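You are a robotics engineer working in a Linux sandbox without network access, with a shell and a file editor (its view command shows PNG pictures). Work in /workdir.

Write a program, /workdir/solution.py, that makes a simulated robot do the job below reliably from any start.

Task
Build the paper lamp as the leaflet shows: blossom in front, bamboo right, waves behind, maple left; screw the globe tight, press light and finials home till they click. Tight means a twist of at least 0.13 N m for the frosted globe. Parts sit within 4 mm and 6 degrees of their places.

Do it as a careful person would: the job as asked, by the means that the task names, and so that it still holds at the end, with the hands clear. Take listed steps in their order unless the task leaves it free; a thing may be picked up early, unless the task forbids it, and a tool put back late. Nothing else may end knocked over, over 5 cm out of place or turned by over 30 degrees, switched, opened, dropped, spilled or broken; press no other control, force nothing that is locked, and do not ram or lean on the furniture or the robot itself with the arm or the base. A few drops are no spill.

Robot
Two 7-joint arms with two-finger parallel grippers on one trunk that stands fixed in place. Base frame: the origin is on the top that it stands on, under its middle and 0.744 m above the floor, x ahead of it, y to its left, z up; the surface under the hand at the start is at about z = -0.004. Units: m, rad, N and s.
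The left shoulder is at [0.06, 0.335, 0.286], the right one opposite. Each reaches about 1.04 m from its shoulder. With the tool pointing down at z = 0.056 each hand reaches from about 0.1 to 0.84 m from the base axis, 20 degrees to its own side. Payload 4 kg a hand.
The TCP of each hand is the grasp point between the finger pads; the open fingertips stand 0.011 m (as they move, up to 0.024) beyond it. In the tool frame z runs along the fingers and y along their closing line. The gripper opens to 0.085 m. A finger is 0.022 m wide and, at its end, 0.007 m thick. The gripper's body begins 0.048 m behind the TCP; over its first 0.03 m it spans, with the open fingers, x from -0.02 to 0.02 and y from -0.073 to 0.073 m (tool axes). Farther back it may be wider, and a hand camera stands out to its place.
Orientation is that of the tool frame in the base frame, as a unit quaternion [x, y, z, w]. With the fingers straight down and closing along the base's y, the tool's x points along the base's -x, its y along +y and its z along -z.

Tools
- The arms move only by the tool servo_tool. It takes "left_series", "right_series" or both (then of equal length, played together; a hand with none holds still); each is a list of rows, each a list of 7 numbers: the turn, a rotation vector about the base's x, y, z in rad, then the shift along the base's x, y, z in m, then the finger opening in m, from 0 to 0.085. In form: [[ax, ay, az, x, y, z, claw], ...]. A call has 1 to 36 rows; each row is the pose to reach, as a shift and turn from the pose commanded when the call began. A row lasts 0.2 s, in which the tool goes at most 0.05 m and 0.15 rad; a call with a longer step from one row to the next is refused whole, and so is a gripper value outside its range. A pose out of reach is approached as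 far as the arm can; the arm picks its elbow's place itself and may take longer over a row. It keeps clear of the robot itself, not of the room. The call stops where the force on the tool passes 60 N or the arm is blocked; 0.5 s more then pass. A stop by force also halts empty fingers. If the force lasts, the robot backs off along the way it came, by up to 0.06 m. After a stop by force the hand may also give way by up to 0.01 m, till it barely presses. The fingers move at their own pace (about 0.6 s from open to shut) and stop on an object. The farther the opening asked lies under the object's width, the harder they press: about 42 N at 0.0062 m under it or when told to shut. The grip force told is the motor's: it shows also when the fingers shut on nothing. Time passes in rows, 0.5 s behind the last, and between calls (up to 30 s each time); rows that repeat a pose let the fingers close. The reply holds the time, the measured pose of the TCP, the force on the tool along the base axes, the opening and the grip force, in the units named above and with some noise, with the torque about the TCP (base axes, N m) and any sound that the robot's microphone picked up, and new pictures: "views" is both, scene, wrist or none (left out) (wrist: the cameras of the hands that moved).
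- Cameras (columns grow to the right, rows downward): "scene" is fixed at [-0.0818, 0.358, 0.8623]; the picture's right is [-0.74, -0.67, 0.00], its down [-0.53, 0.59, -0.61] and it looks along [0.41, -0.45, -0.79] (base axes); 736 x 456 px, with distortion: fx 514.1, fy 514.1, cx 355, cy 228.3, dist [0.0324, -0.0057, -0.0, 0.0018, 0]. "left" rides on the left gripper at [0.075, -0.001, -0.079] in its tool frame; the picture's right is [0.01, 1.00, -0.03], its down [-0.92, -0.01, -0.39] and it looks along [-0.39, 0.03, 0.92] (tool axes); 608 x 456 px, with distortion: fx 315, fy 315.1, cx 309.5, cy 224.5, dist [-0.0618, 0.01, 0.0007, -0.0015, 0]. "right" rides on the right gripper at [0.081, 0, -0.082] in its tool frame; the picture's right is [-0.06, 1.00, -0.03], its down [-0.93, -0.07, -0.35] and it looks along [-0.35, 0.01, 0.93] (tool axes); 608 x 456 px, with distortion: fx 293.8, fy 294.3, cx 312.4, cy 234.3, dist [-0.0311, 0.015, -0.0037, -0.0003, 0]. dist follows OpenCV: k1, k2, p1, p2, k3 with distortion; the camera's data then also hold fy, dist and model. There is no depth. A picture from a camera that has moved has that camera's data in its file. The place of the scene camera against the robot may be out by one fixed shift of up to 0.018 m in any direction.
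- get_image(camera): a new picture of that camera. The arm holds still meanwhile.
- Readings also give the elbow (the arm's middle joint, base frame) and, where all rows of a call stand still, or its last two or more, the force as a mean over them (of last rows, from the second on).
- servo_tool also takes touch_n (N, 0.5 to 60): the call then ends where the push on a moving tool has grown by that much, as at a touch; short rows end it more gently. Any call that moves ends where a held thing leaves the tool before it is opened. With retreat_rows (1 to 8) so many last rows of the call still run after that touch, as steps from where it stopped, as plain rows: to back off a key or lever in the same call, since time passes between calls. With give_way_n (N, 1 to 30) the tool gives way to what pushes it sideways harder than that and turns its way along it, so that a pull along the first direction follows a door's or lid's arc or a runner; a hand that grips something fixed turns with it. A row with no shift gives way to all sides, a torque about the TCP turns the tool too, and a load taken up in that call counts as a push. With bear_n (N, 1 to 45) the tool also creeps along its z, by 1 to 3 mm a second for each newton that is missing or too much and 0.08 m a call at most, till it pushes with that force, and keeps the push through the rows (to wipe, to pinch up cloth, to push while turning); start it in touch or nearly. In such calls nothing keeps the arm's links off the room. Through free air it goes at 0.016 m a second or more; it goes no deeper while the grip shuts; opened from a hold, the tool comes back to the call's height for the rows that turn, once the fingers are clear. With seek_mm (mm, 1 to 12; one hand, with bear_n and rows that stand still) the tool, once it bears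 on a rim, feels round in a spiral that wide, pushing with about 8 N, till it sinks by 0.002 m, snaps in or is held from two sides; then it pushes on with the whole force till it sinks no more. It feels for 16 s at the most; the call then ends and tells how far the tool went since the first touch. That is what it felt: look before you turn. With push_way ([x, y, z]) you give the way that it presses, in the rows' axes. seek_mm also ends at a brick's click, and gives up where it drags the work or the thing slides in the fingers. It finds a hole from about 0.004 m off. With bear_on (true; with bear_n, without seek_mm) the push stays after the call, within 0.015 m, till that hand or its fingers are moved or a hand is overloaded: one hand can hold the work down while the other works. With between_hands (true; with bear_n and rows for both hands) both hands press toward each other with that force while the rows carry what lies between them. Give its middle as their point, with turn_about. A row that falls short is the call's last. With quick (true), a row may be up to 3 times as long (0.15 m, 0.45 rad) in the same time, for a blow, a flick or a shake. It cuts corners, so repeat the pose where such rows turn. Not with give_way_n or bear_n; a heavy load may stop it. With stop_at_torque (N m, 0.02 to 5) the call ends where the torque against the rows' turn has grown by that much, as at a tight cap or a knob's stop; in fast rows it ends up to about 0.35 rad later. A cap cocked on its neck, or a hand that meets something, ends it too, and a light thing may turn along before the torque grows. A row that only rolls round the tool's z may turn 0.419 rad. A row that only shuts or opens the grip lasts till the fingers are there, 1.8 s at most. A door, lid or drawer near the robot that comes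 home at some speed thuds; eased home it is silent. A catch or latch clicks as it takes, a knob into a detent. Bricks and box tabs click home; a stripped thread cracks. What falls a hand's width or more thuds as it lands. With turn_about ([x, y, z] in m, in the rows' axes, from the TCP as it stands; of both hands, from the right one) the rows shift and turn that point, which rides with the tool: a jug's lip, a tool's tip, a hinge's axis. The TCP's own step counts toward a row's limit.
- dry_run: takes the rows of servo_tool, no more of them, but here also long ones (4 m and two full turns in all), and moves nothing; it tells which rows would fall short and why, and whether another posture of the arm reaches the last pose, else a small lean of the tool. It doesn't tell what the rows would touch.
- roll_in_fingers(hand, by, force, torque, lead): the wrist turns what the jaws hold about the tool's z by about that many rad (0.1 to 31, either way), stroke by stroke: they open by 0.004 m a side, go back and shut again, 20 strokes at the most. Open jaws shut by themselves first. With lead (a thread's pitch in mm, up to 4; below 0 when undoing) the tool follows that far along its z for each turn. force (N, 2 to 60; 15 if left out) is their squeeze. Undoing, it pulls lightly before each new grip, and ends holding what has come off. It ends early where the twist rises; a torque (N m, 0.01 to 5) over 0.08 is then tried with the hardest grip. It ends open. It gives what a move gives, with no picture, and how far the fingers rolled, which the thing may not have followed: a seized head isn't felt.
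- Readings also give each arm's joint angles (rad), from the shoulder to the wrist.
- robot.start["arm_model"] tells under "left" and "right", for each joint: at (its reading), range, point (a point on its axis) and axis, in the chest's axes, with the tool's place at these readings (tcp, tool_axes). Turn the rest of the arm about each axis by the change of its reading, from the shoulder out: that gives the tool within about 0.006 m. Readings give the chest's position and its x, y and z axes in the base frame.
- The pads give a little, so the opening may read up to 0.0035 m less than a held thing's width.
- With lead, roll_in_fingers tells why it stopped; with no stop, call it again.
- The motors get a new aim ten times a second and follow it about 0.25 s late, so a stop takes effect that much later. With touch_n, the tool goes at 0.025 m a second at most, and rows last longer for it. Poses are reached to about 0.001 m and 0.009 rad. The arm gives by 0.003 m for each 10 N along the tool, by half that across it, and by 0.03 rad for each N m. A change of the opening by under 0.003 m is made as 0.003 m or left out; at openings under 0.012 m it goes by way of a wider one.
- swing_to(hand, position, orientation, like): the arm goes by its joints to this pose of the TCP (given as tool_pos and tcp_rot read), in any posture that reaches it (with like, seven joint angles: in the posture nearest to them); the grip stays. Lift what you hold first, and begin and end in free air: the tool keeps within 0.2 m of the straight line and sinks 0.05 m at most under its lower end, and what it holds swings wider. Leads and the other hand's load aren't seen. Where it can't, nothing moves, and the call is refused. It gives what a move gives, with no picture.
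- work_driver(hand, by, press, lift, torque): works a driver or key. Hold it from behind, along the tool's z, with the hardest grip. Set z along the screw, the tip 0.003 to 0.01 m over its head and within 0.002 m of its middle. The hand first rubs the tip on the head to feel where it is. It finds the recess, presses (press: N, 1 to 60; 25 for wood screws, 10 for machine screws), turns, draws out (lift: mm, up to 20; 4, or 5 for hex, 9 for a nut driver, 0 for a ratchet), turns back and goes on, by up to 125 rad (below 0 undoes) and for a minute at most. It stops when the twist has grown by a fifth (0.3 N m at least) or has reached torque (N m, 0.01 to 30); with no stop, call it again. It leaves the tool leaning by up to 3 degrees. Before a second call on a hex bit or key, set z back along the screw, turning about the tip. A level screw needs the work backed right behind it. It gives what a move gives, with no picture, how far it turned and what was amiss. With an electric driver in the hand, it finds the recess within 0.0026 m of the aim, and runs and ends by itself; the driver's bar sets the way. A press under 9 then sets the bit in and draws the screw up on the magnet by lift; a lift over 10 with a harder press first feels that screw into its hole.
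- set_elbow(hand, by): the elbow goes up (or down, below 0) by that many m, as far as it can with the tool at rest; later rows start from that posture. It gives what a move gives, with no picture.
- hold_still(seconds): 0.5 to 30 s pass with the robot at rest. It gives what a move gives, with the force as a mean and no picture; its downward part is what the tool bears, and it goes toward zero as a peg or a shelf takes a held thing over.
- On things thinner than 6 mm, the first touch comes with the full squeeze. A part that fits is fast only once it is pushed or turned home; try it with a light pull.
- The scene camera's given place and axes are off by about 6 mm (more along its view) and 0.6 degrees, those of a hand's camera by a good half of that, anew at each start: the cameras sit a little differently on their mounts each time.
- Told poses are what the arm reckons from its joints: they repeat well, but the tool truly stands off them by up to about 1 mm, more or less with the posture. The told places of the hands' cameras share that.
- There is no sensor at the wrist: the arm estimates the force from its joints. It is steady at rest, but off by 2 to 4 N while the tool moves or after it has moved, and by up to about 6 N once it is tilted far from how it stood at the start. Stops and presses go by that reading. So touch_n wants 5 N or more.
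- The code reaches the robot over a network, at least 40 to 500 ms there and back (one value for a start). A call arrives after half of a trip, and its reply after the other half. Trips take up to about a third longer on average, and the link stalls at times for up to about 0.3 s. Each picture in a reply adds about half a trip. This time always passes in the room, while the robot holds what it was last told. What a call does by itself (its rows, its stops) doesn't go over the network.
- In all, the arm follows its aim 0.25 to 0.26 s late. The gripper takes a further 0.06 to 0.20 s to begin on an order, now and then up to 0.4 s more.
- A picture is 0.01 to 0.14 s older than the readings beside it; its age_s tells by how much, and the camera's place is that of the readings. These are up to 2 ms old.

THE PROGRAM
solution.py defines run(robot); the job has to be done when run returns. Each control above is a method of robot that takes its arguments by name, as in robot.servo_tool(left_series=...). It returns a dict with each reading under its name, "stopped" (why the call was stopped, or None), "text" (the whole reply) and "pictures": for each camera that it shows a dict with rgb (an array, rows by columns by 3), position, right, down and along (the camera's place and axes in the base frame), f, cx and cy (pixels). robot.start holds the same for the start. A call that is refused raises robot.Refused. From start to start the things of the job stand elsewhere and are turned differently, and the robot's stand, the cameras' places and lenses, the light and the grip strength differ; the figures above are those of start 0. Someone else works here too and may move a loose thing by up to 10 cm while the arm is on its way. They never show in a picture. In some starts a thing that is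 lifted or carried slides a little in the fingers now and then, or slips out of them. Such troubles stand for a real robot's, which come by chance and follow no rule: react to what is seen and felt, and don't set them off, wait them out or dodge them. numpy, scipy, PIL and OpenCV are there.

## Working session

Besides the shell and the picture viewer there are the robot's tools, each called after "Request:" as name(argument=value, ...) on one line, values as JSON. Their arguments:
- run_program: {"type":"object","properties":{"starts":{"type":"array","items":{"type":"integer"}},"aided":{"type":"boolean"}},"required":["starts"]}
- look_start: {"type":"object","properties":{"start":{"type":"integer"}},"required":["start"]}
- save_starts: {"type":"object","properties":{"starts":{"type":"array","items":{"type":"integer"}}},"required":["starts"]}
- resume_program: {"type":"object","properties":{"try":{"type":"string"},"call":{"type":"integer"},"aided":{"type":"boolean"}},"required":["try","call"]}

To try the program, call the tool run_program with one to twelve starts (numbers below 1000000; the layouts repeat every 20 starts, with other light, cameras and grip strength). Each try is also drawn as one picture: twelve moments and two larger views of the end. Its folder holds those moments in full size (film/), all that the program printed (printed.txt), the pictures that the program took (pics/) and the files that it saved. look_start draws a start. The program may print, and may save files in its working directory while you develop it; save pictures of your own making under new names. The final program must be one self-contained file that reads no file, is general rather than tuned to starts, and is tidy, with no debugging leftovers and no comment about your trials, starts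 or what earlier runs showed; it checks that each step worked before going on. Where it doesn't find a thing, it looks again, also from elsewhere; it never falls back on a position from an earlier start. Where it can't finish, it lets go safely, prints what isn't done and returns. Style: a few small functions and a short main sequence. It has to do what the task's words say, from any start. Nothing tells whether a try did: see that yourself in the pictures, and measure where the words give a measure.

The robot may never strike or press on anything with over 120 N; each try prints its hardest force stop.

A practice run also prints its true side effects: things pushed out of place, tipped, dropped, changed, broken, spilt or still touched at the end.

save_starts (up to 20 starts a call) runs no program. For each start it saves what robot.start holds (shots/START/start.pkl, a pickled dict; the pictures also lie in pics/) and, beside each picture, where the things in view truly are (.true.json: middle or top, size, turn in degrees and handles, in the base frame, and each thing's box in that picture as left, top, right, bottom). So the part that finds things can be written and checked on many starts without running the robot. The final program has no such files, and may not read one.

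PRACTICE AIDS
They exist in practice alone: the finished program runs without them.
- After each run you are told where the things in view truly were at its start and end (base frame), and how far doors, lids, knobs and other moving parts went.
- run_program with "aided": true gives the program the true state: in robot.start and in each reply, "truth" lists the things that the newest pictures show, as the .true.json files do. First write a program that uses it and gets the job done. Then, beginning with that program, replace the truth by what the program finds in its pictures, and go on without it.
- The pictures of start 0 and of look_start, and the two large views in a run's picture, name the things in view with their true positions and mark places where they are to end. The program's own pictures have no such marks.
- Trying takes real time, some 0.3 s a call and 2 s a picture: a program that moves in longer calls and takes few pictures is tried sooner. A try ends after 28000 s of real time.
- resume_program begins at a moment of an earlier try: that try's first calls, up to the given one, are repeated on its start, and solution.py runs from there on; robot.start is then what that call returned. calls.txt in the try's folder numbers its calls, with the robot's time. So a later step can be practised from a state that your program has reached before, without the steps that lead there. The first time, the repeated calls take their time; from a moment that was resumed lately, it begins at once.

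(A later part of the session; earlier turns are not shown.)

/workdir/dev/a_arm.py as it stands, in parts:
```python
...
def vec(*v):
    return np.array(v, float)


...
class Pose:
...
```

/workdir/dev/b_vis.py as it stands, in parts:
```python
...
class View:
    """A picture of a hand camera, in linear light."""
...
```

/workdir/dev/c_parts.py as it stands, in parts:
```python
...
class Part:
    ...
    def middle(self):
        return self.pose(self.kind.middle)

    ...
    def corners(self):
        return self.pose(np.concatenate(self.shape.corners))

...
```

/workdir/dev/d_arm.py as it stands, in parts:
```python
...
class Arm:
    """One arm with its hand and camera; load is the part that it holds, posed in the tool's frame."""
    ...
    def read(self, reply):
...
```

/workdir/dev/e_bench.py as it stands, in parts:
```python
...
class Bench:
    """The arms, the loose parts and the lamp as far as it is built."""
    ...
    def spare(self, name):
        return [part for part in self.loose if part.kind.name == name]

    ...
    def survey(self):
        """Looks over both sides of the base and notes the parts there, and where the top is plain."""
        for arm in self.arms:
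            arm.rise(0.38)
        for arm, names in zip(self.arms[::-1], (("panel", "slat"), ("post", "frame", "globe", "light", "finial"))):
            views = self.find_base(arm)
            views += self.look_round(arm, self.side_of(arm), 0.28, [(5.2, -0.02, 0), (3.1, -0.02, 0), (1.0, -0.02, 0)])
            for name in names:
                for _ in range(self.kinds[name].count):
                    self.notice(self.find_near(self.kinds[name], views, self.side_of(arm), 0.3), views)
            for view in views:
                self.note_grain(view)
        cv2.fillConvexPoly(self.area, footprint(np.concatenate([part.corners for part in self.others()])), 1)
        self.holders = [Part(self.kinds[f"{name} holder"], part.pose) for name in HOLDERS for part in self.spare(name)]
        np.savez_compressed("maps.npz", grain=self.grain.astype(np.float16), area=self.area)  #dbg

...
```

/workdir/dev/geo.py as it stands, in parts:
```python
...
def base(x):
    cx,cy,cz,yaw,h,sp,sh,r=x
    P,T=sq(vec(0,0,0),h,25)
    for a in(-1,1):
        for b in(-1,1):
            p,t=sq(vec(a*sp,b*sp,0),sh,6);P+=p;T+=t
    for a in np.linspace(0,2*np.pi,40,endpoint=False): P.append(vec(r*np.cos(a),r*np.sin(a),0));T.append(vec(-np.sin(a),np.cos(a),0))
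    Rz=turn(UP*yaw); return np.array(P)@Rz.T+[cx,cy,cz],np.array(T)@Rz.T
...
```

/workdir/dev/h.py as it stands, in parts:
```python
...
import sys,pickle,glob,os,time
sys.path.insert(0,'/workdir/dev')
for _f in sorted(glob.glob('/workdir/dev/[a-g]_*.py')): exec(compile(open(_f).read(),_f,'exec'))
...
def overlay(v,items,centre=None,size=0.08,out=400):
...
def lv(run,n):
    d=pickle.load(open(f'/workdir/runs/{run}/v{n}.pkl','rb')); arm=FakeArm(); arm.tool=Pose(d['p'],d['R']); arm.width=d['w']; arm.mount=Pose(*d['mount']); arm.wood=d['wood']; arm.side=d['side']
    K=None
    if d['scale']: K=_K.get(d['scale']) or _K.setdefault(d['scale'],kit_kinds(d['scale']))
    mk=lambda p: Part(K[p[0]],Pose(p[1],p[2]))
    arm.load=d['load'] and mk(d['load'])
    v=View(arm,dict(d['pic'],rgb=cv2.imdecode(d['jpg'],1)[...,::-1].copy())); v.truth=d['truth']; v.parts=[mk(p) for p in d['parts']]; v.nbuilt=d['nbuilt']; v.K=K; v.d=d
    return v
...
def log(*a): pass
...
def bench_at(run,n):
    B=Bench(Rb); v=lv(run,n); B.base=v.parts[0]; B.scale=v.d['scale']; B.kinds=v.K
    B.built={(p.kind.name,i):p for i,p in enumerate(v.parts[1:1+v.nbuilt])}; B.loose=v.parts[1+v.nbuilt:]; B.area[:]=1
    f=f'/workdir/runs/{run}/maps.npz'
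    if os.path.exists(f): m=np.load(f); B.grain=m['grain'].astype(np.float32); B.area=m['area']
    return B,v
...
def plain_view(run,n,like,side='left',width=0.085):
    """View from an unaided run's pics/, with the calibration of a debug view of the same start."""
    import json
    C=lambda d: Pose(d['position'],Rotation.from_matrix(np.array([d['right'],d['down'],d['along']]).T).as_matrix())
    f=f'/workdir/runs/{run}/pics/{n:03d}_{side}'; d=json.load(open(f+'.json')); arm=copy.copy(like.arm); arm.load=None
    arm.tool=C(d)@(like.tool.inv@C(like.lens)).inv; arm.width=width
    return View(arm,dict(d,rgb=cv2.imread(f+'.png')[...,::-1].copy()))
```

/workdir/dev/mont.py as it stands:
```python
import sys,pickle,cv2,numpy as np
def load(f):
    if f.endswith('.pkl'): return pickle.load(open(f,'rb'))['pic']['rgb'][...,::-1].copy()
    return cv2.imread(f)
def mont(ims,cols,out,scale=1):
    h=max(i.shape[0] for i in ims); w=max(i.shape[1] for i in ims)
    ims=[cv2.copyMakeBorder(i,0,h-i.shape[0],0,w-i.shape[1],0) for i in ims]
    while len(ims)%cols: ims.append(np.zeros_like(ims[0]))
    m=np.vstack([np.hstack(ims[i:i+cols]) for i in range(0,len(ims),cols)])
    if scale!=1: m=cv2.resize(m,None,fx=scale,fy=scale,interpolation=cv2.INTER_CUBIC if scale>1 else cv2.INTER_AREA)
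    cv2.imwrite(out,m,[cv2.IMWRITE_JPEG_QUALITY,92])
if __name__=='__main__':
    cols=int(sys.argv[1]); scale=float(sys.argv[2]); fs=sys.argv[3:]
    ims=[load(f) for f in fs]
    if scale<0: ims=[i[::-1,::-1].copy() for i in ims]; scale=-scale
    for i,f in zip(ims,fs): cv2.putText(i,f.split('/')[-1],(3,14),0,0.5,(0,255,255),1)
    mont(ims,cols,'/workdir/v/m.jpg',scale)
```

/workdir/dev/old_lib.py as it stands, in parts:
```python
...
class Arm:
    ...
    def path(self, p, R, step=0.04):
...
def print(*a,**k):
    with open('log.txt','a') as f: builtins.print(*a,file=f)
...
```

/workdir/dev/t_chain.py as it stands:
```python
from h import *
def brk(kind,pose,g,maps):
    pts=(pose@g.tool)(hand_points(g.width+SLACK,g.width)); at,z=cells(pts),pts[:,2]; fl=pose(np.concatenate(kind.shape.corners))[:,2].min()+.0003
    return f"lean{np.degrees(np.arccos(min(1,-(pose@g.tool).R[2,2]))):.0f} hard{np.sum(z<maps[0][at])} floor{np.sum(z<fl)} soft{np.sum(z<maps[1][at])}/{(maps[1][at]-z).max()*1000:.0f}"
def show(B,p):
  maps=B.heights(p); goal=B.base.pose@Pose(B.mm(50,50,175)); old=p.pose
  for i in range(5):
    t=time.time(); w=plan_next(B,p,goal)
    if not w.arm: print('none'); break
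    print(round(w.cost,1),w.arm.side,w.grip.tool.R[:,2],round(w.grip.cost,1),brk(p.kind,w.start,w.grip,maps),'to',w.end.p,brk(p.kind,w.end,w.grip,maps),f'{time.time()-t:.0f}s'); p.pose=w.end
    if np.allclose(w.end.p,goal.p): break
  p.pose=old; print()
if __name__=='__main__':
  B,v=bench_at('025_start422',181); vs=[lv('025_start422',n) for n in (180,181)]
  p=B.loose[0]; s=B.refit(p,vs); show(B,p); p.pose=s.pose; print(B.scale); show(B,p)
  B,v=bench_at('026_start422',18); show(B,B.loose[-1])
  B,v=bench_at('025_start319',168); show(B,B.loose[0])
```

Request:
run_program(starts=[910,911,912,913,914,915,916,917,918,919])

```text
start 910: the program ran to its end; ended at 1275 s after 651 calls; force stops 0; side effects: none; picture: runs/039_start910/film.png
truly, at the start (base frame, m): lamp base middle [0.295, -0.068, 0.015], turned -73.0 degrees; grooved post middle [0.412, 0.155, 0.098], turned 105.0 degrees; grooved post middle [0.428, 0.097, 0.098], turned 105.0 degrees; grooved post middle [0.334, 0.134, 0.098], turned 105.0 degrees; grooved post middle [0.349, 0.076, 0.098], turned 105.0 degrees; lacquered slat middle [0.325, -0.386, 0.023], turned 107.0 degrees; blossom panel middle [0.454, -0.347, 0.06], turned -73.0 degrees; lacquered slat middle [0.286, -0.258, 0.023], turned 107.0 degrees; bamboo panel middle [0.414, -0.219, 0.06], turned 107.0 degrees; lacquered slat middle [0.381, -0.369, 0.023], turned -73.0 degrees; wave panel middle [0.542, -0.32, 0.06], turned -73.0 degrees; lacquered slat middle [0.343, -0.241, 0.023], turned 107.0 degrees; maple panel middle [0.503, -0.192, 0.06], turned -73.0 degrees; top frame middle [0.344, 0.248, 0.03], turned 105.0 degrees; battery light middle [0.216, 0.244, 0.025], turned 137.0 degrees; frosted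 globe middle [0.26, 0.171, 0.034], turned -77.0 degrees
truly, at the end (base frame, m): lamp base middle [0.295, -0.067, 0.015], turned -73.0 degrees; grooved post middle [0.259, -0.135, 0.103], turned 17.0 degrees; grooved post middle [0.228, -0.031, 0.103], turned 107.0 degrees; grooved post middle [0.363, -0.103, 0.103], turned -163.0 degrees; grooved post middle [0.331, 0.001, 0.103], turned -73.0 degrees; lacquered slat middle [0.244, -0.083, 0.049], turned 107.0 degrees; blossom panel middle [0.244, -0.083, 0.121], turned -73.0 degrees; lacquered slat middle [0.311, -0.119, 0.049], turned 17.0 degrees; bamboo panel middle [0.312, -0.118, 0.121], turned 17.0 degrees; lacquered slat middle [0.279, -0.015, 0.049], turned -163.0 degrees; wave panel middle [0.347, -0.051, 0.121], turned -73.0 degrees; lacquered slat middle [0.347, -0.051, 0.049], turned 107.0 degrees; maple panel middle [0.279, -0.015, 0.121], turned 17.0 degrees; top frame middle [0.296, -0.067, 0.201], turned 107.0 degrees; frosted globe middle [0.295, -0.067, 0.088], turned -38.0 degrees; brass finial middle [0.331, 0.001, 0.197], turned -7.0 degrees

start 911: the program ran to its end; ended at 1338 s after 662 calls; force stops 0; side effects: none; picture: runs/039_start911/film.png
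truly, at the start (base frame, m): lamp base middle [0.258, -0.203, 0.011], turned -98.0 degrees; grooved post middle [0.444, 0.007, 0.084], turned 93.0 degrees; grooved post middle [0.447, -0.045, 0.084], turned 93.0 degrees; grooved post middle [0.349, -0.014, 0.084], turned 103.0 degrees; grooved post middle [0.376, -0.049, 0.084], turned 93.0 degrees; lacquered slat middle [0.24, -0.53, 0.018], turned 93.0 degrees; blossom panel middle [0.373, -0.522, 0.05], turned -89.0 degrees; lacquered slat middle [0.236, -0.423, 0.018], turned 88.0 degrees; bamboo panel middle [0.369, -0.404, 0.05], turned 91.0 degrees; lacquered slat middle [0.285, -0.536, 0.018], turned 78.0 degrees; wave panel middle [0.454, -0.52, 0.05], turned -89.0 degrees; lacquered slat middle [0.304, -0.406, 0.018], turned 91.0 degrees; maple panel middle [0.451, -0.402, 0.05], turned -89.0 degrees; top frame middle [0.402, 0.1, 0.024], turned 93.0 degrees; battery light middle [0.301, 0.112, 0.03], turned -88.0 degrees; frosted globe middle [0.298, 0.026, 0.018], turned -73.0 degrees
truly, at the end (base frame, m): lamp base middle [0.258, -0.203, 0.011], turned -98.0 degrees; grooved post middle [0.204, -0.243, 0.088], turned 171.0 degrees; grooved post middle [0.218, -0.149, 0.088], turned -8.0 degrees; grooved post middle [0.312, -0.163, 0.088], turned -99.0 degrees; grooved post middle [0.298, -0.257, 0.088], turned 172.0 degrees; lacquered slat middle [0.305, -0.21, 0.04], turned -98.0 degrees; blossom panel middle [0.211, -0.196, 0.103], turned -99.0 degrees; lacquered slat middle [0.265, -0.156, 0.04], turned -9.0 degrees; bamboo panel middle [0.251, -0.25, 0.103], turned -8.0 degrees; lacquered slat middle [0.251, -0.249, 0.04], turned -9.0 degrees; wave panel middle [0.305, -0.21, 0.103],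 turned -98.0 degrees; lacquered slat middle [0.211, -0.196, 0.04], turned 82.0 degrees; maple panel middle [0.265, -0.156, 0.103], turned 172.0 degrees; top frame middle [0.258, -0.203, 0.174], turned 82.0 degrees; battery light middle [0.258, -0.203, 0.034], turned 67.0 degrees; frosted globe middle [0.258, -0.204, 0.075], turned -107.0 degrees

start 912: the program ran to its end; ended at 1341 s after 643 calls; force stops 0; side effects: none; picture: runs/039_start912/film.png
truly, at the start (base frame, m): lamp base middle [0.294, -0.076, 0.007], turned -74.0 degrees; grooved post middle [0.42, 0.142, 0.085], turned 104.0 degrees; grooved post middle [0.433, 0.088, 0.085], turned 104.0 degrees; grooved post middle [0.346, 0.124, 0.085], turned 104.0 degrees; grooved post middle [0.359, 0.07, 0.085], turned 104.0 degrees; lacquered slat middle [0.326, -0.403, 0.014], turned 109.0 degrees; blossom panel middle [0.445, -0.361, 0.049], turned -71.0 degrees; lacquered slat middle [0.284, -0.285, 0.014], turned 109.0 degrees; bamboo panel middle [0.403, -0.243, 0.049], turned -71.0 degrees; lacquered slat middle [0.378, -0.385, 0.014], turned 109.0 degrees; wave panel middle [0.526, -0.333, 0.049], turned -71.0 degrees; lacquered slat middle [0.337, -0.267, 0.014], turned 109.0 degrees; maple panel middle [0.483, -0.215, 0.049], turned 109.0 degrees; top frame middle [0.358, 0.231, 0.021], turned 104.0 degrees; battery light middle [0.25, 0.242, 0.027], turned -47.0 degrees; frosted globe middle [0.272, 0.181, 0.024], turned 114.0 degrees
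truly, at the end (base frame, m): lamp base middle [0.293, -0.076, 0.007], turned -74.0 degrees; grooved post middle [0.259, -0.138, 0.089], turned 16.0 degrees; grooved post middle [0.231, -0.042, 0.089], turned 106.0 degrees; grooved post middle [0.356, -0.111, 0.089], turned 16.0 degrees; grooved post middle [0.328, -0.014, 0.089], turned -74.0 degrees; lacquered slat middle [0.245, -0.09, 0.038], turned 106.0 degrees; blossom panel middle [0.245, -0.09, 0.105], turned -73.0 degrees; lacquered slat middle [0.342, -0.062, 0.038], turned 106.0 degrees; bamboo panel middle [0.308, -0.124, 0.105], turned -164.0 degrees; wave panel middle [0.342, -0.062, 0.105], turned -74.0 degrees; lacquered slat middle [0.307, -0.125, 0.038], turned -164.0 degrees; top frame middle [0.293, -0.076, 0.18], turned -74.0 degrees; frosted globe middle [0.293, -0.076, 0.075], turned -101.0 degrees; brass finial middle [0.328, -0.014, 0.177], turned -79.0 degrees; brass finial middle [0.356, -0.111, 0.177], turned 82.0 degrees; brass finial middle [0.259, -0.138, 0.177], turned -164.0 degrees

start 913: the program ran to its end; ended at 1372 s after 697 calls; force stops 0; side effects: none; picture: runs/039_start913/film.png
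truly, at the start (base frame, m): lamp base middle [0.264, 0.144, 0.013], turned -99.0 degrees; grooved post middle [0.494, 0.273, 0.093], turned 74.0 degrees; grooved post middle [0.478, 0.217, 0.093], turned 74.0 degrees; grooved post middle [0.418, 0.294, 0.093], turned 74.0 degrees; grooved post middle [0.403, 0.239, 0.093], turned 74.0 degrees; lacquered slat middle [0.2, -0.177, 0.02], turned 84.0 degrees; blossom panel middle [0.42, -0.199, 0.056], turned 84.0 degrees; lacquered slat middle [0.225, -0.047, 0.02], turned 86.0 degrees; bamboo panel middle [0.343, -0.061, 0.056], turned -96.0 degrees; lacquered slat middle [0.234, -0.179, 0.02], turned 78.0 degrees; wave panel middle [0.331, -0.19, 0.056], turned 84.0 degrees; lacquered slat middle [0.248, -0.062, 0.02], turned 91.0 degrees; maple panel middle [0.432, -0.07, 0.056], turned -96.0 degrees; top frame middle [0.476, 0.379, 0.027], turned 74.0 degrees; battery light middle [0.383, 0.44, 0.022], turned 20.0 degrees; frosted globe middle [0.353, 0.339, 0.021], turned -138.0 degrees
truly, at the end (base frame, m): lamp base middle [0.264, 0.144, 0.013], turned -99.0 degrees; grooved post middle [0.22, 0.204, 0.098], turned -99.0 degrees; grooved post middle [0.203, 0.101, 0.098], turned 171.0 degrees; grooved post middle [0.323, 0.188, 0.098], turned 171.0 degrees; grooved post middle [0.307, 0.085, 0.098], turned -9.0 degrees; lacquered slat middle [0.256, 0.093, 0.045], turned 171.0 degrees; blossom panel middle [0.212, 0.153, 0.115], turned -99.0 degrees; lacquered slat middle [0.272, 0.196, 0.045], turned -9.0 degrees; bamboo panel middle [0.256, 0.093, 0.115], turned 171.0 degrees; lacquered slat middle [0.212, 0.153, 0.045], turned 81.0 degrees; wave panel middle [0.315, 0.136, 0.115], turned 81.0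 degrees; lacquered slat middle [0.316, 0.136, 0.045], turned -99.0 degrees; maple panel middle [0.272, 0.196, 0.115], turned 171.0 degrees; top frame middle [0.264, 0.144, 0.193], turned 81.0 degrees; battery light middle [0.263, 0.144, 0.038], turned -129.0 degrees; frosted globe middle [0.263, 0.144, 0.084], turned -74.0 degrees

start 914: the program ran to its end; ended at 1619 s after 686 calls; force stops 0; side effects: none; picture: runs/039_start914/film.png
truly, at the start (base frame, m): lamp base middle [0.316, 0.035, 0.007], turned -169.0 degrees; grooved post middle [0.418, 0.263, 0.083], turned 103.0 degrees; grooved post middle [0.431, 0.21, 0.083], turned 103.0 degrees; grooved post middle [0.346, 0.246, 0.083], turned 103.0 degrees; grooved post middle [0.333, 0.196, 0.083], turned 107.0 degrees; lacquered slat middle [0.295, -0.264, 0.014], turned 102.0 degrees; blossom panel middle [0.429, -0.24, 0.048], turned -80.0 degrees; lacquered slat middle [0.299, -0.125, 0.014], turned 105.0 degrees; bamboo panel middle [0.408, -0.12, 0.048], turned -80.0 degrees; lacquered slat middle [0.361, -0.252, 0.014], turned 100.0 degrees; wave panel middle [0.489, -0.106, 0.048], turned 100.0 degrees; lacquered slat middle [0.34, -0.132, 0.014], turned 100.0 degrees; maple panel middle [0.51, -0.226, 0.048], turned 100.0 degrees; top frame middle [0.357, 0.344, 0.021], turned 102.0 degrees; battery light middle [0.253, 0.345, 0.027], turned -41.0 degrees; frosted globe middle [0.26, 0.267, 0.015], turned 87.0 degrees
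truly, at the end (base frame, m): lamp base middle [0.316, 0.036, 0.007], turned -169.0 degrees; grooved post middle [0.277, -0.022, 0.087], turned -169.0 degrees; grooved post middle [0.259, 0.075, 0.087], turned 100.0 degrees; grooved post middle [0.373, -0.004, 0.087], turned -169.0 degrees; grooved post middle [0.355, 0.093, 0.087], turned 10.0 degrees; lacquered slat middle [0.325, -0.013, 0.038], turned 11.0 degrees; blossom panel middle [0.267, 0.026, 0.103], turned -79.0 degrees; lacquered slat middle [0.268, 0.027, 0.038], turned 101.0 degrees; bamboo panel middle [0.325, -0.013, 0.103], turned -169.0 degrees; lacquered slat middle [0.307, 0.084, 0.038], turned 11.0 degrees; wave panel middle [0.364, 0.045, 0.103], turned 101.0 degrees; lacquered slat middle [0.364, 0.045, 0.038], turned -79.0 degrees; maple panel middle [0.307, 0.084, 0.103], turned 11.0 degrees; top frame middle [0.316, 0.036, 0.177], turned -79.0 degrees; frosted globe middle [0.316, 0.036, 0.073], turned -35.0 degrees; brass finial middle [0.373, -0.004, 0.173], turned -99.0 degrees

start 915: the program ran to its end; ended at 1373 s after 650 calls; force stops 0; side effects: none; picture: runs/039_start915/film.png
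truly, at the start (base frame, m): lamp base middle [0.379, -0.113, 0.006], turned 77.0 degrees; grooved post middle [0.468, 0.108, 0.081], turned -83.0 degrees; grooved post middle [0.476, 0.055, 0.081], turned 98.0 degrees; grooved post middle [0.397, 0.097, 0.081], turned 98.0 degrees; grooved post middle [0.404, 0.045, 0.081], turned 98.0 degrees; lacquered slat middle [0.303, -0.436, 0.013], turned 97.0 degrees; blossom panel middle [0.422, -0.422, 0.046], turned -83.0 degrees; lacquered slat middle [0.304, -0.32, 0.013], turned 103.0 degrees; bamboo panel middle [0.504, -0.412, 0.046], turned -83.0 degrees; lacquered slat middle [0.342, -0.428, 0.013], turned 95.0 degrees; wave panel middle [0.409, -0.303, 0.046], turned -83.0 degrees; lacquered slat middle [0.342, -0.311, 0.013], turned 97.0 degrees; maple panel middle [0.49, -0.294, 0.046], turned -83.0 degrees; top frame middle [0.418, 0.198, 0.02], turned 98.0 degrees; battery light middle [0.308, 0.199, 0.015], turned -98.0 degrees; frosted globe middle [0.275, 0.099, 0.014], turned 129.0 degrees
truly, at the end (base frame, m): lamp base middle [0.378, -0.113, 0.006], turned 77.0 degrees; grooved post middle [0.321, -0.149, 0.085], turned 167.0 degrees; grooved post middle [0.342, -0.055, 0.085], turned -103.0 degrees; grooved post middle [0.436, -0.077, 0.085], turned 77.0 degrees; grooved post middle [0.415, -0.171, 0.085], turned 167.0 degrees; lacquered slat middle [0.331, -0.103, 0.036], turned -102.0 degrees; blossom panel middle [0.331, -0.102, 0.1], turned -103.0 degrees; lacquered slat middle [0.425, -0.124, 0.036], turned 77.0 degrees; bamboo panel middle [0.368, -0.16, 0.1], turned 167.0 degrees; lacquered slat middle [0.368, -0.16, 0.036], turned -13.0 degrees; wave panel middle [0.425, -0.124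, 0.1], turned -103.0 degrees; maple panel middle [0.389, -0.066, 0.1], turned 167.0 degrees; top frame middle [0.378, -0.113, 0.172], turned -103.0 degrees; frosted globe middle [0.378, -0.113, 0.071], turned 179.0 degrees; brass finial middle [0.342, -0.055, 0.169], turned 100.0 degrees; brass finial middle [0.321, -0.149, 0.169], turned -122.0 degrees

start 916: the program ran to its end; ended at 1549 s after 638 calls; force stops 0; side effects: none; picture: runs/039_start916/film.png
truly, at the start (base frame, m): lamp base middle [0.28, -0.068, 0.013], turned -83.0 degrees; grooved post middle [0.472, 0.144, 0.094], turned 96.0 degrees; grooved post middle [0.478, 0.087, 0.094], turned 96.0 degrees; grooved post middle [0.393, 0.136, 0.094], turned 96.0 degrees; grooved post middle [0.399, 0.078, 0.094], turned 96.0 degrees; lacquered slat middle [0.31, -0.382, 0.02], turned 98.0 degrees; blossom panel middle [0.424, -0.234, 0.057], turned 98.0 degrees; lacquered slat middle [0.274, -0.255, 0.02], turned 96.0 degrees; bamboo panel middle [0.498, -0.22, 0.057], turned 95.0 degrees; lacquered slat middle [0.367, -0.374, 0.02], turned 98.0 degrees; wave panel middle [0.53, -0.352, 0.057], turned -82.0 degrees; lacquered slat middle [0.331, -0.264, 0.02], turned 88.0 degrees; maple panel middle [0.442, -0.364, 0.057], turned 98.0 degrees; top frame middle [0.415, 0.243, 0.027], turned -79.0 degrees; battery light middle [0.249, 0.184, 0.022], turned 86.0 degrees; frosted globe middle [0.321, 0.207, 0.031], turned -1.0 degrees
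truly, at the end (base frame, m): lamp base middle [0.28, -0.068, 0.013], turned -83.0 degrees; grooved post middle [0.233, -0.126, 0.098], turned 7.0 degrees; grooved post middle [0.221, -0.021, 0.098], turned 97.0 degrees; grooved post middle [0.339, -0.114, 0.098], turned 7.0 degrees; grooved post middle [0.326, -0.009, 0.098], turned -173.0 degrees; lacquered slat middle [0.287, -0.12, 0.045], turned 7.0 degrees; blossom panel middle [0.227, -0.074, 0.116], turned 97.0 degrees; lacquered slat middle [0.333, -0.062, 0.045], turned 97.0 degrees; bamboo panel middle [0.286, -0.12, 0.116], turned 7.0 degrees; wave panel middle [0.333, -0.062, 0.116], turned -83.0 degrees; lacquered slat middle [0.228, -0.074, 0.045], turned 97.0 degrees; maple panel middle [0.274, -0.015, 0.116], turned 7.0 degrees; top frame middle [0.28, -0.068, 0.195], turned 96.0 degrees; battery light middle [0.28, -0.068, 0.038], turned -78.0 degrees; frosted globe middle [0.28, -0.068, 0.084], turned 60.0 degrees; brass finial middle [0.221, -0.021, 0.191], turned -79.0 degrees

start 917: the program ran to its end; ended at 1379 s after 686 calls; force stops 0; side effects: none; picture: runs/039_start917/film.png
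truly, at the start (base frame, m): lamp base middle [0.296, -0.082, 0.011], turned 16.0 degrees; grooved post middle [0.459, 0.14, 0.085], turned -76.0 degrees; grooved post middle [0.471, 0.088, 0.085], turned 103.0 degrees; grooved post middle [0.389, 0.124, 0.085], turned 103.0 degrees; grooved post middle [0.401, 0.072, 0.085], turned 103.0 degrees; lacquered slat middle [0.405, -0.414, 0.017], turned -64.0 degrees; blossom panel middle [0.513, -0.361, 0.051], turned -64.0 degrees; lacquered slat middle [0.353, -0.306, 0.017], turned 116.0 degrees; bamboo panel middle [0.461, -0.254, 0.051], turned -64.0 degrees; lacquered slat middle [0.453, -0.391, 0.017], turned -64.0 degrees; wave panel middle [0.586, -0.326, 0.051], turned 116.0 degrees; lacquered slat middle [0.415, -0.286, 0.017], turned 116.0 degrees; maple panel middle [0.535, -0.218, 0.051], turned -64.0 degrees; top frame middle [0.401, 0.219, 0.024], turned -167.0 degrees; battery light middle [0.237, 0.174, 0.019], turned -87.0 degrees; frosted globe middle [0.295, 0.118, 0.018], turned -87.0 degrees
truly, at the end (base frame, m): lamp base middle [0.296, -0.081, 0.011], turned 16.0 degrees; grooved post middle [0.263, -0.141, 0.089], turned -163.0 degrees; grooved post middle [0.236, -0.049, 0.089], turned -74.0 degrees; grooved post middle [0.355, -0.114, 0.089], turned 17.0 degrees; grooved post middle [0.328, -0.021, 0.089], turned 16.0 degrees; lacquered slat middle [0.31, -0.127, 0.04], turned -163.0 degrees; blossom panel middle [0.249, -0.095, 0.104], turned -74.0 degrees; lacquered slat middle [0.249, -0.095, 0.04], turned -73.0 degrees; bamboo panel middle [0.31, -0.127, 0.104], turned 16.0 degrees; lacquered slat middle [0.283, -0.035, 0.04], turned 16.0 degrees; wave panel middle [0.342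, -0.067, 0.104], turned -73.0 degrees; lacquered slat middle [0.342, -0.068, 0.04], turned 106.0 degrees; maple panel middle [0.283, -0.035, 0.104], turned -164.0 degrees; top frame middle [0.296, -0.081, 0.176], turned -74.0 degrees; brass finial middle [0.263, -0.141, 0.173], turned 92.0 degrees; brass finial middle [0.355, -0.114, 0.173], turned -35.0 degrees

start 918: the program ran to its end; ended at 1497 s after 654 calls; force stops 0; side effects: none; picture: runs/039_start918/film.png
truly, at the start (base frame, m): lamp base middle [0.333, -0.076, 0.014], turned -79.0 degrees; grooved post middle [0.472, 0.127, 0.091], turned 100.0 degrees; grooved post middle [0.481, 0.072, 0.091], turned 100.0 degrees; grooved post middle [0.397, 0.113, 0.091], turned 100.0 degrees; grooved post middle [0.407, 0.059, 0.091], turned 100.0 degrees; lacquered slat middle [0.345, -0.404, 0.021], turned 104.0 degrees; blossom panel middle [0.482, -0.372, 0.056], turned 100.0 degrees; lacquered slat middle [0.338, -0.27, 0.021], turned 100.0 degrees; bamboo panel middle [0.461, -0.249, 0.056], turned 100.0 degrees; lacquered slat middle [0.395, -0.371, 0.021], turned 98.0 degrees; wave panel middle [0.568, -0.358, 0.056], turned -80.0 degrees; lacquered slat middle [0.408, -0.256, 0.021], turned 107.0 degrees; maple panel middle [0.547, -0.234, 0.056], turned -80.0 degrees; top frame middle [0.413, 0.211, 0.028], turned 107.0 degrees; battery light middle [0.232, 0.215, 0.023], turned -95.0 degrees; frosted globe middle [0.307, 0.161, 0.021], turned 174.0 degrees
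truly, at the end (base frame, m): lamp base middle [0.333, -0.076, 0.014], turned -79.0 degrees; grooved post middle [0.293, -0.136, 0.095], turned 11.0 degrees; grooved post middle [0.273, -0.036, 0.095], turned 11.0 degrees; grooved post middle [0.392, -0.116, 0.095], turned -169.0 degrees; grooved post middle [0.372, -0.017, 0.095], turned 11.0 degrees; lacquered slat middle [0.342, -0.126, 0.045], turned -169.0 degrees; blossom panel middle [0.283, -0.085, 0.112], turned 101.0 degrees; lacquered slat middle [0.283, -0.086, 0.045], turned 101.0 degrees; bamboo panel middle [0.342, -0.126, 0.112], turned 11.0 degrees; wave panel middle [0.382, -0.066, 0.112], turned -79.0 degrees; lacquered slat middle [0.323, -0.027, 0.045], turned 11.0 degrees; maple panel middle [0.323, -0.027, 0.112], turned -169.0 degrees; top frame middle [0.332, -0.076, 0.187], turned 101.0 degrees; battery light middle [0.333, -0.076, 0.037], turned -162.0 degrees; frosted globe middle [0.333, -0.076, 0.081], turned 87.0 degrees; brass finial middle [0.392, -0.116, 0.184], turned 34.0 degrees

start 919: the program ran to its end; ended at 1525 s after 697 calls; force stops 0; side effects: none; picture: runs/039_start919/film.png
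truly, at the start (base frame, m): lamp base middle [0.29, -0.029, 0.007], turned -80.0 degrees; grooved post middle [0.432, 0.203, 0.08], turned 105.0 degrees; grooved post middle [0.445, 0.153, 0.08], turned 105.0 degrees; grooved post middle [0.337, 0.187, 0.08], turned 106.0 degrees; grooved post middle [0.377, 0.135, 0.08], turned 105.0 degrees; lacquered slat middle [0.308, -0.333, 0.014], turned 97.0 degrees; blossom panel middle [0.425, -0.318, 0.047], turned -83.0 degrees; lacquered slat middle [0.274, -0.21, 0.014], turned 90.0 degrees; bamboo panel middle [0.503, -0.308, 0.047], turned 97.0 degrees; lacquered slat middle [0.34, -0.318, 0.014], turned 107.0 degrees; wave panel middle [0.489, -0.192, 0.047], turned -83.0 degrees; lacquered slat middle [0.344, -0.211, 0.014], turned 97.0 degrees; maple panel middle [0.409, -0.202, 0.047], turned -83.0 degrees; top frame middle [0.373, 0.285, 0.021], turned 105.0 degrees; battery light middle [0.275, 0.227, 0.016], turned -23.0 degrees; frosted globe middle [0.285, 0.151, 0.014], turned -40.0 degrees
truly, at the end (base frame, m): lamp base middle [0.29, -0.028, 0.007], turned -80.0 degrees; grooved post middle [0.252, -0.083, 0.084], turned 10.0 degrees; grooved post middle [0.235, 0.01, 0.084], turned -170.0 degrees; grooved post middle [0.345, -0.066, 0.084], turned 10.0 degrees; grooved post middle [0.328, 0.027, 0.084], turned 10.0 degrees; bamboo panel middle [0.298, -0.075, 0.099], turned 11.0 degrees; wave panel middle [0.336, -0.02, 0.099], turned -80.0 degrees; lacquered slat middle [0.298, -0.074, 0.037], turned -170.0 degrees; top frame middle [0.29, -0.028, 0.17], turned 100.0 degrees; battery light middle [0.29, -0.028, 0.03], turned -123.0 degrees; frosted globe middle [0.29, -0.028, 0.071], turned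 -25.0 degrees; brass finial middle [0.121, 0.274, 0.004], turned 175.0 degrees; brass finial middle [0.252, -0.083, 0.166], turned 69.0 degrees; brass finial middle [0.328, 0.027, 0.166], turned 111.0 degrees; brass finial middle [0.345, -0.066, 0.166], turned 79.0 degrees; blue t-shirt middle [0.396, 0.488, 0.004], its own corners (two of the hem, then the upper outer ends) [[0.513, 0.526, 0.005], [0.521, 0.46, 0.002], [0.434, 0.419, 0.003], [0.419, 0.564, 0.005]], the middle of its top edge [0.52, 0.504, 0.001], 27% lying open
Stopped: no hand can get at the finial. Not done: finial (3)
```

```bash
cd /workdir; cat > dev/ends.py <<'E'
# ends.py RUN : lamp crops from the last film frames
import sys,glob,cv2,numpy as np,json
sys.path.insert(0,'/workdir/dev')
from mont import mont
ims=[]
for d in sorted(glob.glob(f'/workdir/runs/{sys.argv[1]}_*')):
    im=cv2.imread(sorted(glob.glob(d+'/film/*'))[-1]); big=cv2.imread(d+'/film.png')[600:,:640].astype(int)
    m=(big[...,0]>200)&(big[...,2]>200)&(big[...,1]<70); ys,xs=np.nonzero(m)
    x,y=(int(np.median(xs)),int(np.median(ys))) if len(xs) else (320,200)
    c=cv2.copyMakeBorder(im,90,90,90,90,0)[y:y+170,x+5:x+175]
    c=cv2.resize((255*(c/255.)**.65).astype(np.uint8),(374,374),interpolation=cv2.INTER_CUBIC)
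    cv2.putText(c,d.split('start')[1],(4,18),0,0.6,(0,255,255),2); ims.append(c)
mont(ims,5 if len(ims)<11 else 4,'/workdir/v/m.jpg')
E
python dev/ends.py 039; tail -30 runs/039_start919/calls.txt | cut -c1-160; cat dev/path.py; ls runs/039_start919/pics | tail -8
```

```text
668 1445.3 s servo_tool
669 1445.4 s get_image
670 1447.0 s servo_tool
671 1449.6 s servo_tool
672 1451.0 s servo_tool
673 1452.7 s servo_tool
674 1454.5 s servo_tool
675 1462.0 s servo_tool
676 1462.1 s get_image
677 1463.6 s servo_tool
678 1467.3 s swing_to
679 1468.7 s servo_tool
680 1468.9 s get_image
681 1470.4 s servo_tool
682 1472.9 s servo_tool
683 1474.3 s servo_tool
684 1476.1 s servo_tool
685 1478.5 s servo_tool
686 1480.1 s servo_tool
687 1481.2 s servo_tool
688 1481.3 s get_image
689 1483.0 s servo_tool
690 1483.2 s get_image
691 1484.7 s servo_tool
692 1486.1 s servo_tool
693 1488.9 s servo_tool
694 1490.8 s servo_tool
695 1491.8 s servo_tool
696 1521.2 s servo_tool
697 1524.6 s servo_tool
# path.py run/start : where the pictures of an unaided run were taken (TCP, mm)
from h import *
import json
run=sys.argv[1].replace('/','_start'); C=lambda f: (lambda d: Pose(d['position'],Rotation.from_matrix(np.array([d['right'],d['down'],d['along']]).T).as_matrix()))(json.load(open(f)))
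M={s:Pose(Rb.start[s+'_tool_pos'],down()).inv@C(f'/workdir/runs/{run}/pics/000_{s}.json') for s in('left','right')}; last=0
for f in sorted(glob.glob(f'/workdir/runs/{run}/pics/*t.json'))[2:]:
    n,s=os.path.basename(f)[:-5].split('_'); t=C(f)@M[s].inv
    print(f"{n}{s[0]}({t.p[0]*100:.0f},{t.p[1]*100:.0f},{t.p[2]*100:.0f})" if t.p[2]<0.225 or int(n)-last>14 else '.',end=''); last=int(n)
print()
729_right.json
729_right.png
733_right.json
733_right.png
741_right.json
741_right.png
743_right.json
743_right.png
```

View /workdir/v/m.jpg

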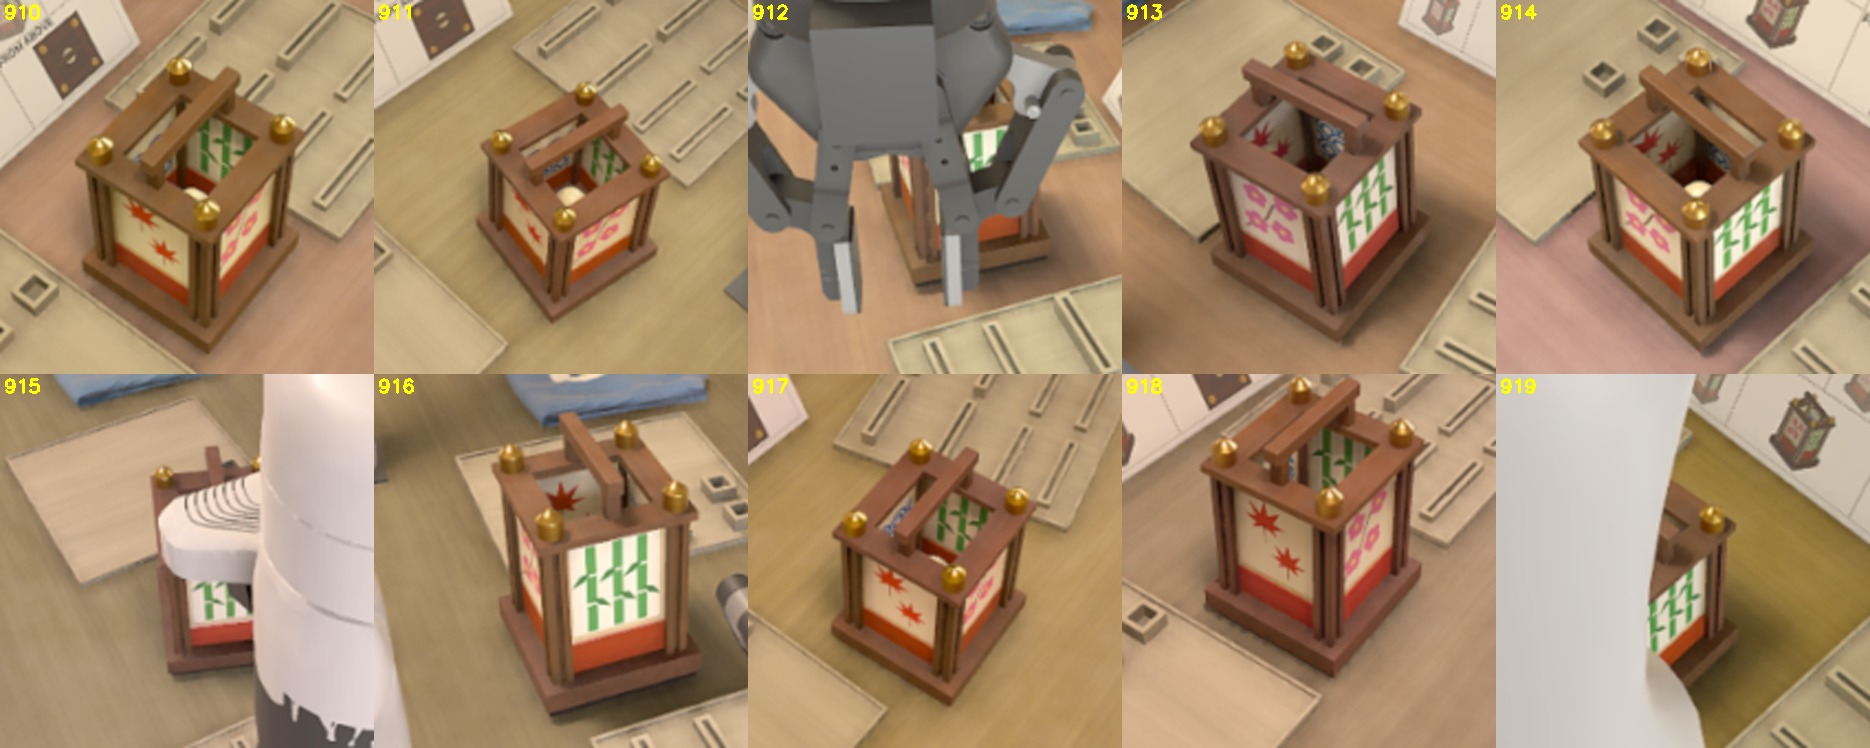

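```bash
cd /workdir/dev; python path.py 039/919 | tail -c 700; R=../runs; python mont.py 4 0.75 $(ls $R/039_start912/pics/*t.png | tail -1) $(ls $R/039_start915/pics/*t.png | tail -1) $(ls $R/039_start919/pics/*t.png | tail -12 | sed -n '1p;2p;3p;10p;11p;12p'); ls $R/039_start919/pics/*t.png | tail -12 | xargs -n1 basename | tr '\n' ' '
```

```text
5,19,9)075l(40,1,9)..087l(43,2,12).097l(30,-4,13)....115l(28,11,9)126l(41,0,9)..140r(43,-1,14)......161r(38,-10,14).171r(29,-5,18)198r(27,-4,30)...209r(32,-13,14)219r(22,15,12)..231l(33,18,21)238l(33,18,17)240l(33,18,20).246l(34,-6,21)....262l(37,13,21)268l(37,13,17)270l(37,13,20).277l(32,4,21)....292l(42,20,21)299l(42,20,17)301l(42,20,20).307l(25,-7,21)....325l(46,16,21)331l(45,16,17)333l(45,16,20).342l(23,2,21)..........383l(28,-21,12)......414r(13,15,14)......443r(32,-32,15)......470r(33,-36,15)478r(44,-0,13)..490l(44,3,11)......519r(41,-31,20)......545r(48,-30,20)......575r(47,-19,20)......600r(39,-20,20)......630l(36,28,13)......655l(17,8,10)......687r(26,20,13)......721r(19,20,13)....
687_right.png 695_right.png 697_right.png 705_right.png 707_right.png 717_right.png 719_right.png 721_right.png 729_right.png 733_right.png 741_right.png 743_right.png 
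```

View /workdir/v/m.jpg

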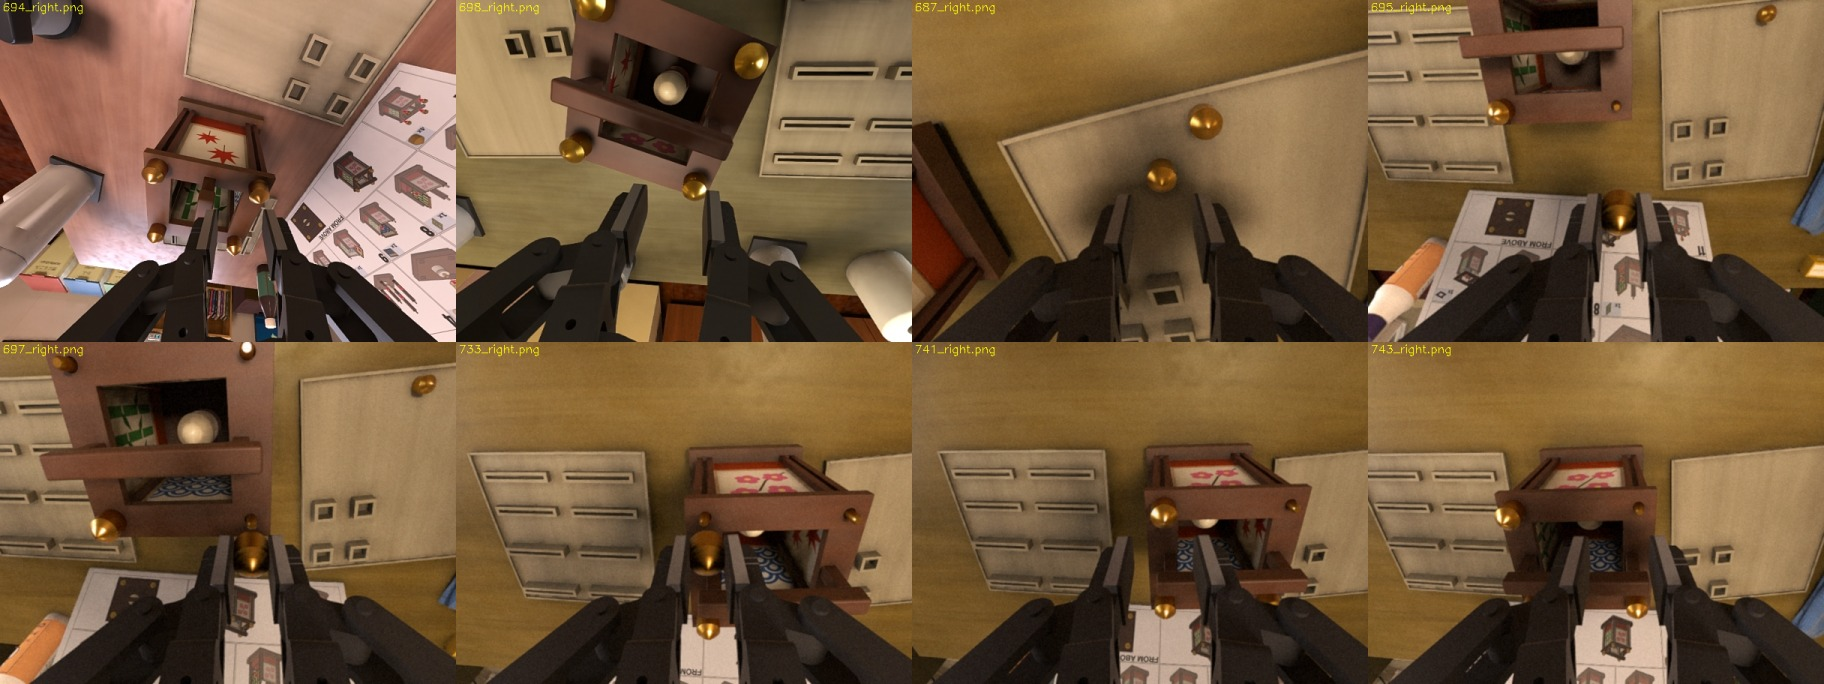

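```bash
cd /workdir/dev; ./lg 037/739 'PLAN finial' | cut -c1-110; cat > t_tmp.py <<'E'
from t_chain import *
import re
run='037_start739'; n=int(re.findall(r'#(\d+) PLAN finial',open(f'../runs/{run}/log.txt').read())[-2])
B,v=bench_at(run,n); p=B.spare('finial')[-1]; B.loose=[p]
for xy in ((.121,.274),(.086,.275),(.13,.29),(.14,.33),(.11,.25)):
    p.pose=Pose((*xy,B.base.pose.p[2])); print(xy); show(B,p)
like=lv(run,30); 
vs=[plain_view('039_start919',int(os.path.basename(f)[:3]),next(w for w in (lv(run,k) for k in range(17,90)) if w.arm.side=='left')) for f in sorted(glob.glob('../runs/039_start919/pics/*left.png'))[1:9]]
mont([overlay(w,[],vec(.121,.274,.004),0.2,230) for w in vs],8,'/workdir/v/m.jpg')
E
python t_tmp.py
```

```text
1206 #159 PLAN finial [.163 .070 .004] 8.704 left [.0 .0 -1.0] .000 -> [.346 -.067 .159]
1264 #166 PLAN finial [.243 .145 .010] 9.597 right [.0 .0 -1.0] .000 -> [.328 .026 .159]
1321 #173 PLAN finial [.213 .202 .010] 10.050 right [.0 .0 -1.0] .000 -> [.252 -.083 .159]
1379 #180 PLAN finial [.128 .280 .005] 19.930 right [.4 .0 -.9] 1.000 -> [.430 .038 .000]
1430 #185 PLAN finial [.430 .038 .005] 2.230 left [.0 .0 -1.0] .000 -> [.236 .010 .159]
(0.121, 0.274)
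19.8 right [ 0.38  0.   -0.92] 1.0 lean23 hard0 floor0 soft427/19 to [0.43 0.04 0.  ] lean22 hard0 floor0 soft0/-7 2s
8.0 left [ 0.  0. -1.] 0.0 lean0 hard0 floor0 soft0/-8 to [0.33 0.03 0.16] lean0 hard0 floor0 soft170/15 1s

(0.086, 0.275)
33.4 right [ 0.61  0.   -0.79] 2.5 lean38 hard0 floor0 soft1226/81 to [0.14 0.15 0.  ] lean37 hard0 floor0 soft0/-8 2s
8.0 right [ 0.  0. -1.] 0.0 lean0 hard0 floor0 soft0/-8 to [0.33 0.03 0.16] lean0 hard0 floor0 soft170/15 1s

(0.13, 0.29)
21.5 left [ 0.61  0.   -0.79] 2.5 lean38 hard0 floor0 soft373/18 to [ 0.43 -0.07  0.  ] lean37 hard0 floor0 soft0/-3 2s
7.9 right [ 0.  0. -1.] 0.0 lean0 hard0 floor0 soft0/-8 to [0.33 0.03 0.16] lean0 hard0 floor0 soft170/15 1s

(0.14, 0.33)
21.7 right [ 0.5   0.   -0.87] 2.5 lean30 hard0 floor0 soft303/17 to [ 0.44 -0.02  0.  ] lean30 hard0 floor0 soft0/-9 2s
8.1 right [ 0.  0. -1.] 0.0 lean0 hard0 floor0 soft0/-8 to [0.33 0.03 0.16] lean0 hard0 floor0 soft170/15 1s

(0.11, 0.25)
18.5 right [ 0.38  0.   -0.92] 1.0 lean23 hard0 floor0 soft251/19 to [0.43 0.04 0.  ] lean22 hard0 floor0 soft0/-7 2s
8.0 left [ 0.  0. -1.] 0.0 lean0 hard0 floor0 soft0/-8 to [0.33 0.03 0.16] lean0 hard0 floor0 soft170/15 1s
```

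View /workdir/v/m.jpg

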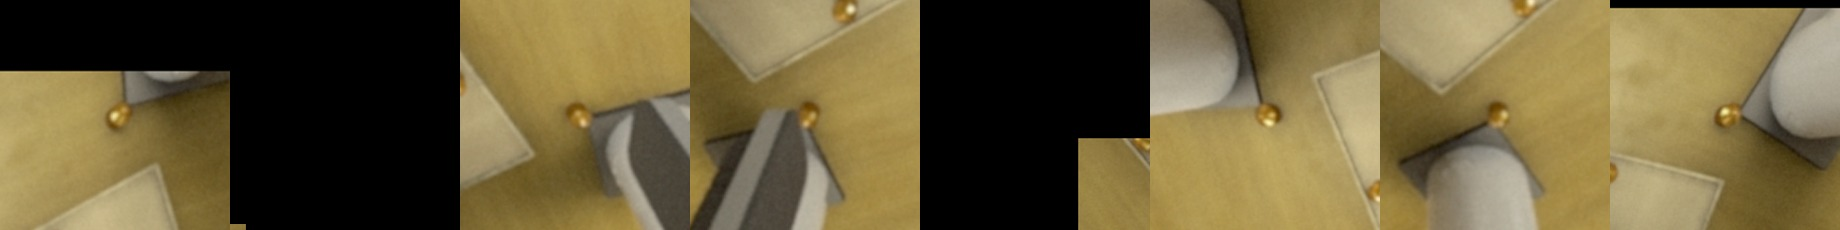

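Request:
save_starts(starts=[919])

```text
shots/919: start.pkl, pics/000_scene.true.json, pics/000_right.true.json, pics/000_left.true.json
```

```bash
cd /workdir/dev; cat > replay.py <<'E'
# replay.py run/start : the survey of an unaided run from its pics/ (needs save_starts)
from t_chain import *
import json
def replay(run):
    run=run.replace('/','_start')
    class R: start=pickle.load(open(f'/workdir/shots/{run[9:]}/start.pkl','rb'))
    B=Bench(R); B.views=[]; files={s:iter(sorted(glob.glob(f'/workdir/runs/{run}/pics/*{s}.json'))[1:]) for s in('left','right')}; told={a.side:a.mount for a in B.arms}
    def look(arm):
        f=next(files[arm.side]); d=json.load(open(f)); arm.width=0.085
        arm.tool=Pose(d['position'],Rotation.from_matrix(np.array([d['right'],d['down'],d['along']]).T).as_matrix())@told[arm.side].inv
        B.views.append(View(arm,dict(d,rgb=cv2.imread(f[:-4]+'png')[...,::-1].copy()))); return B.views[-1]
    Arm.look=look; Arm.rise=lambda *a:None; Bench.travel=lambda *a:None
    B.survey(); os.remove('maps.npz'); return B
if __name__=='__main__':
    B=replay(sys.argv[1]); print(B.base.pose.p*1000)
    for p in B.spare('finial'): print(p.middle*1000,p.pose.R[:,2],round(p.score,2),p.corners[:,2].min()*1000)
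    p=max(B.spare('finial'),key=lambda p:p.middle[1]); B.loose=[p]; show(B,p)
E
python replay.py 039/919
```

```text
[291.27 -28.9   -6.21]
[249.78 178.33   8.97] [-0. -0.  1.] 0.45 -1.7323839497719717
[213.4  202.55   9.16] [-0. -0.  1.] 0.46 -1.5446545630045287
[163.49  70.58   3.52] [-0.  0.  1.] 0.49 -7.188444696792825
[122.82 274.84  -2.93] [ 0.    0.66 -0.75] 0.38 -11.440298373789222
none
```

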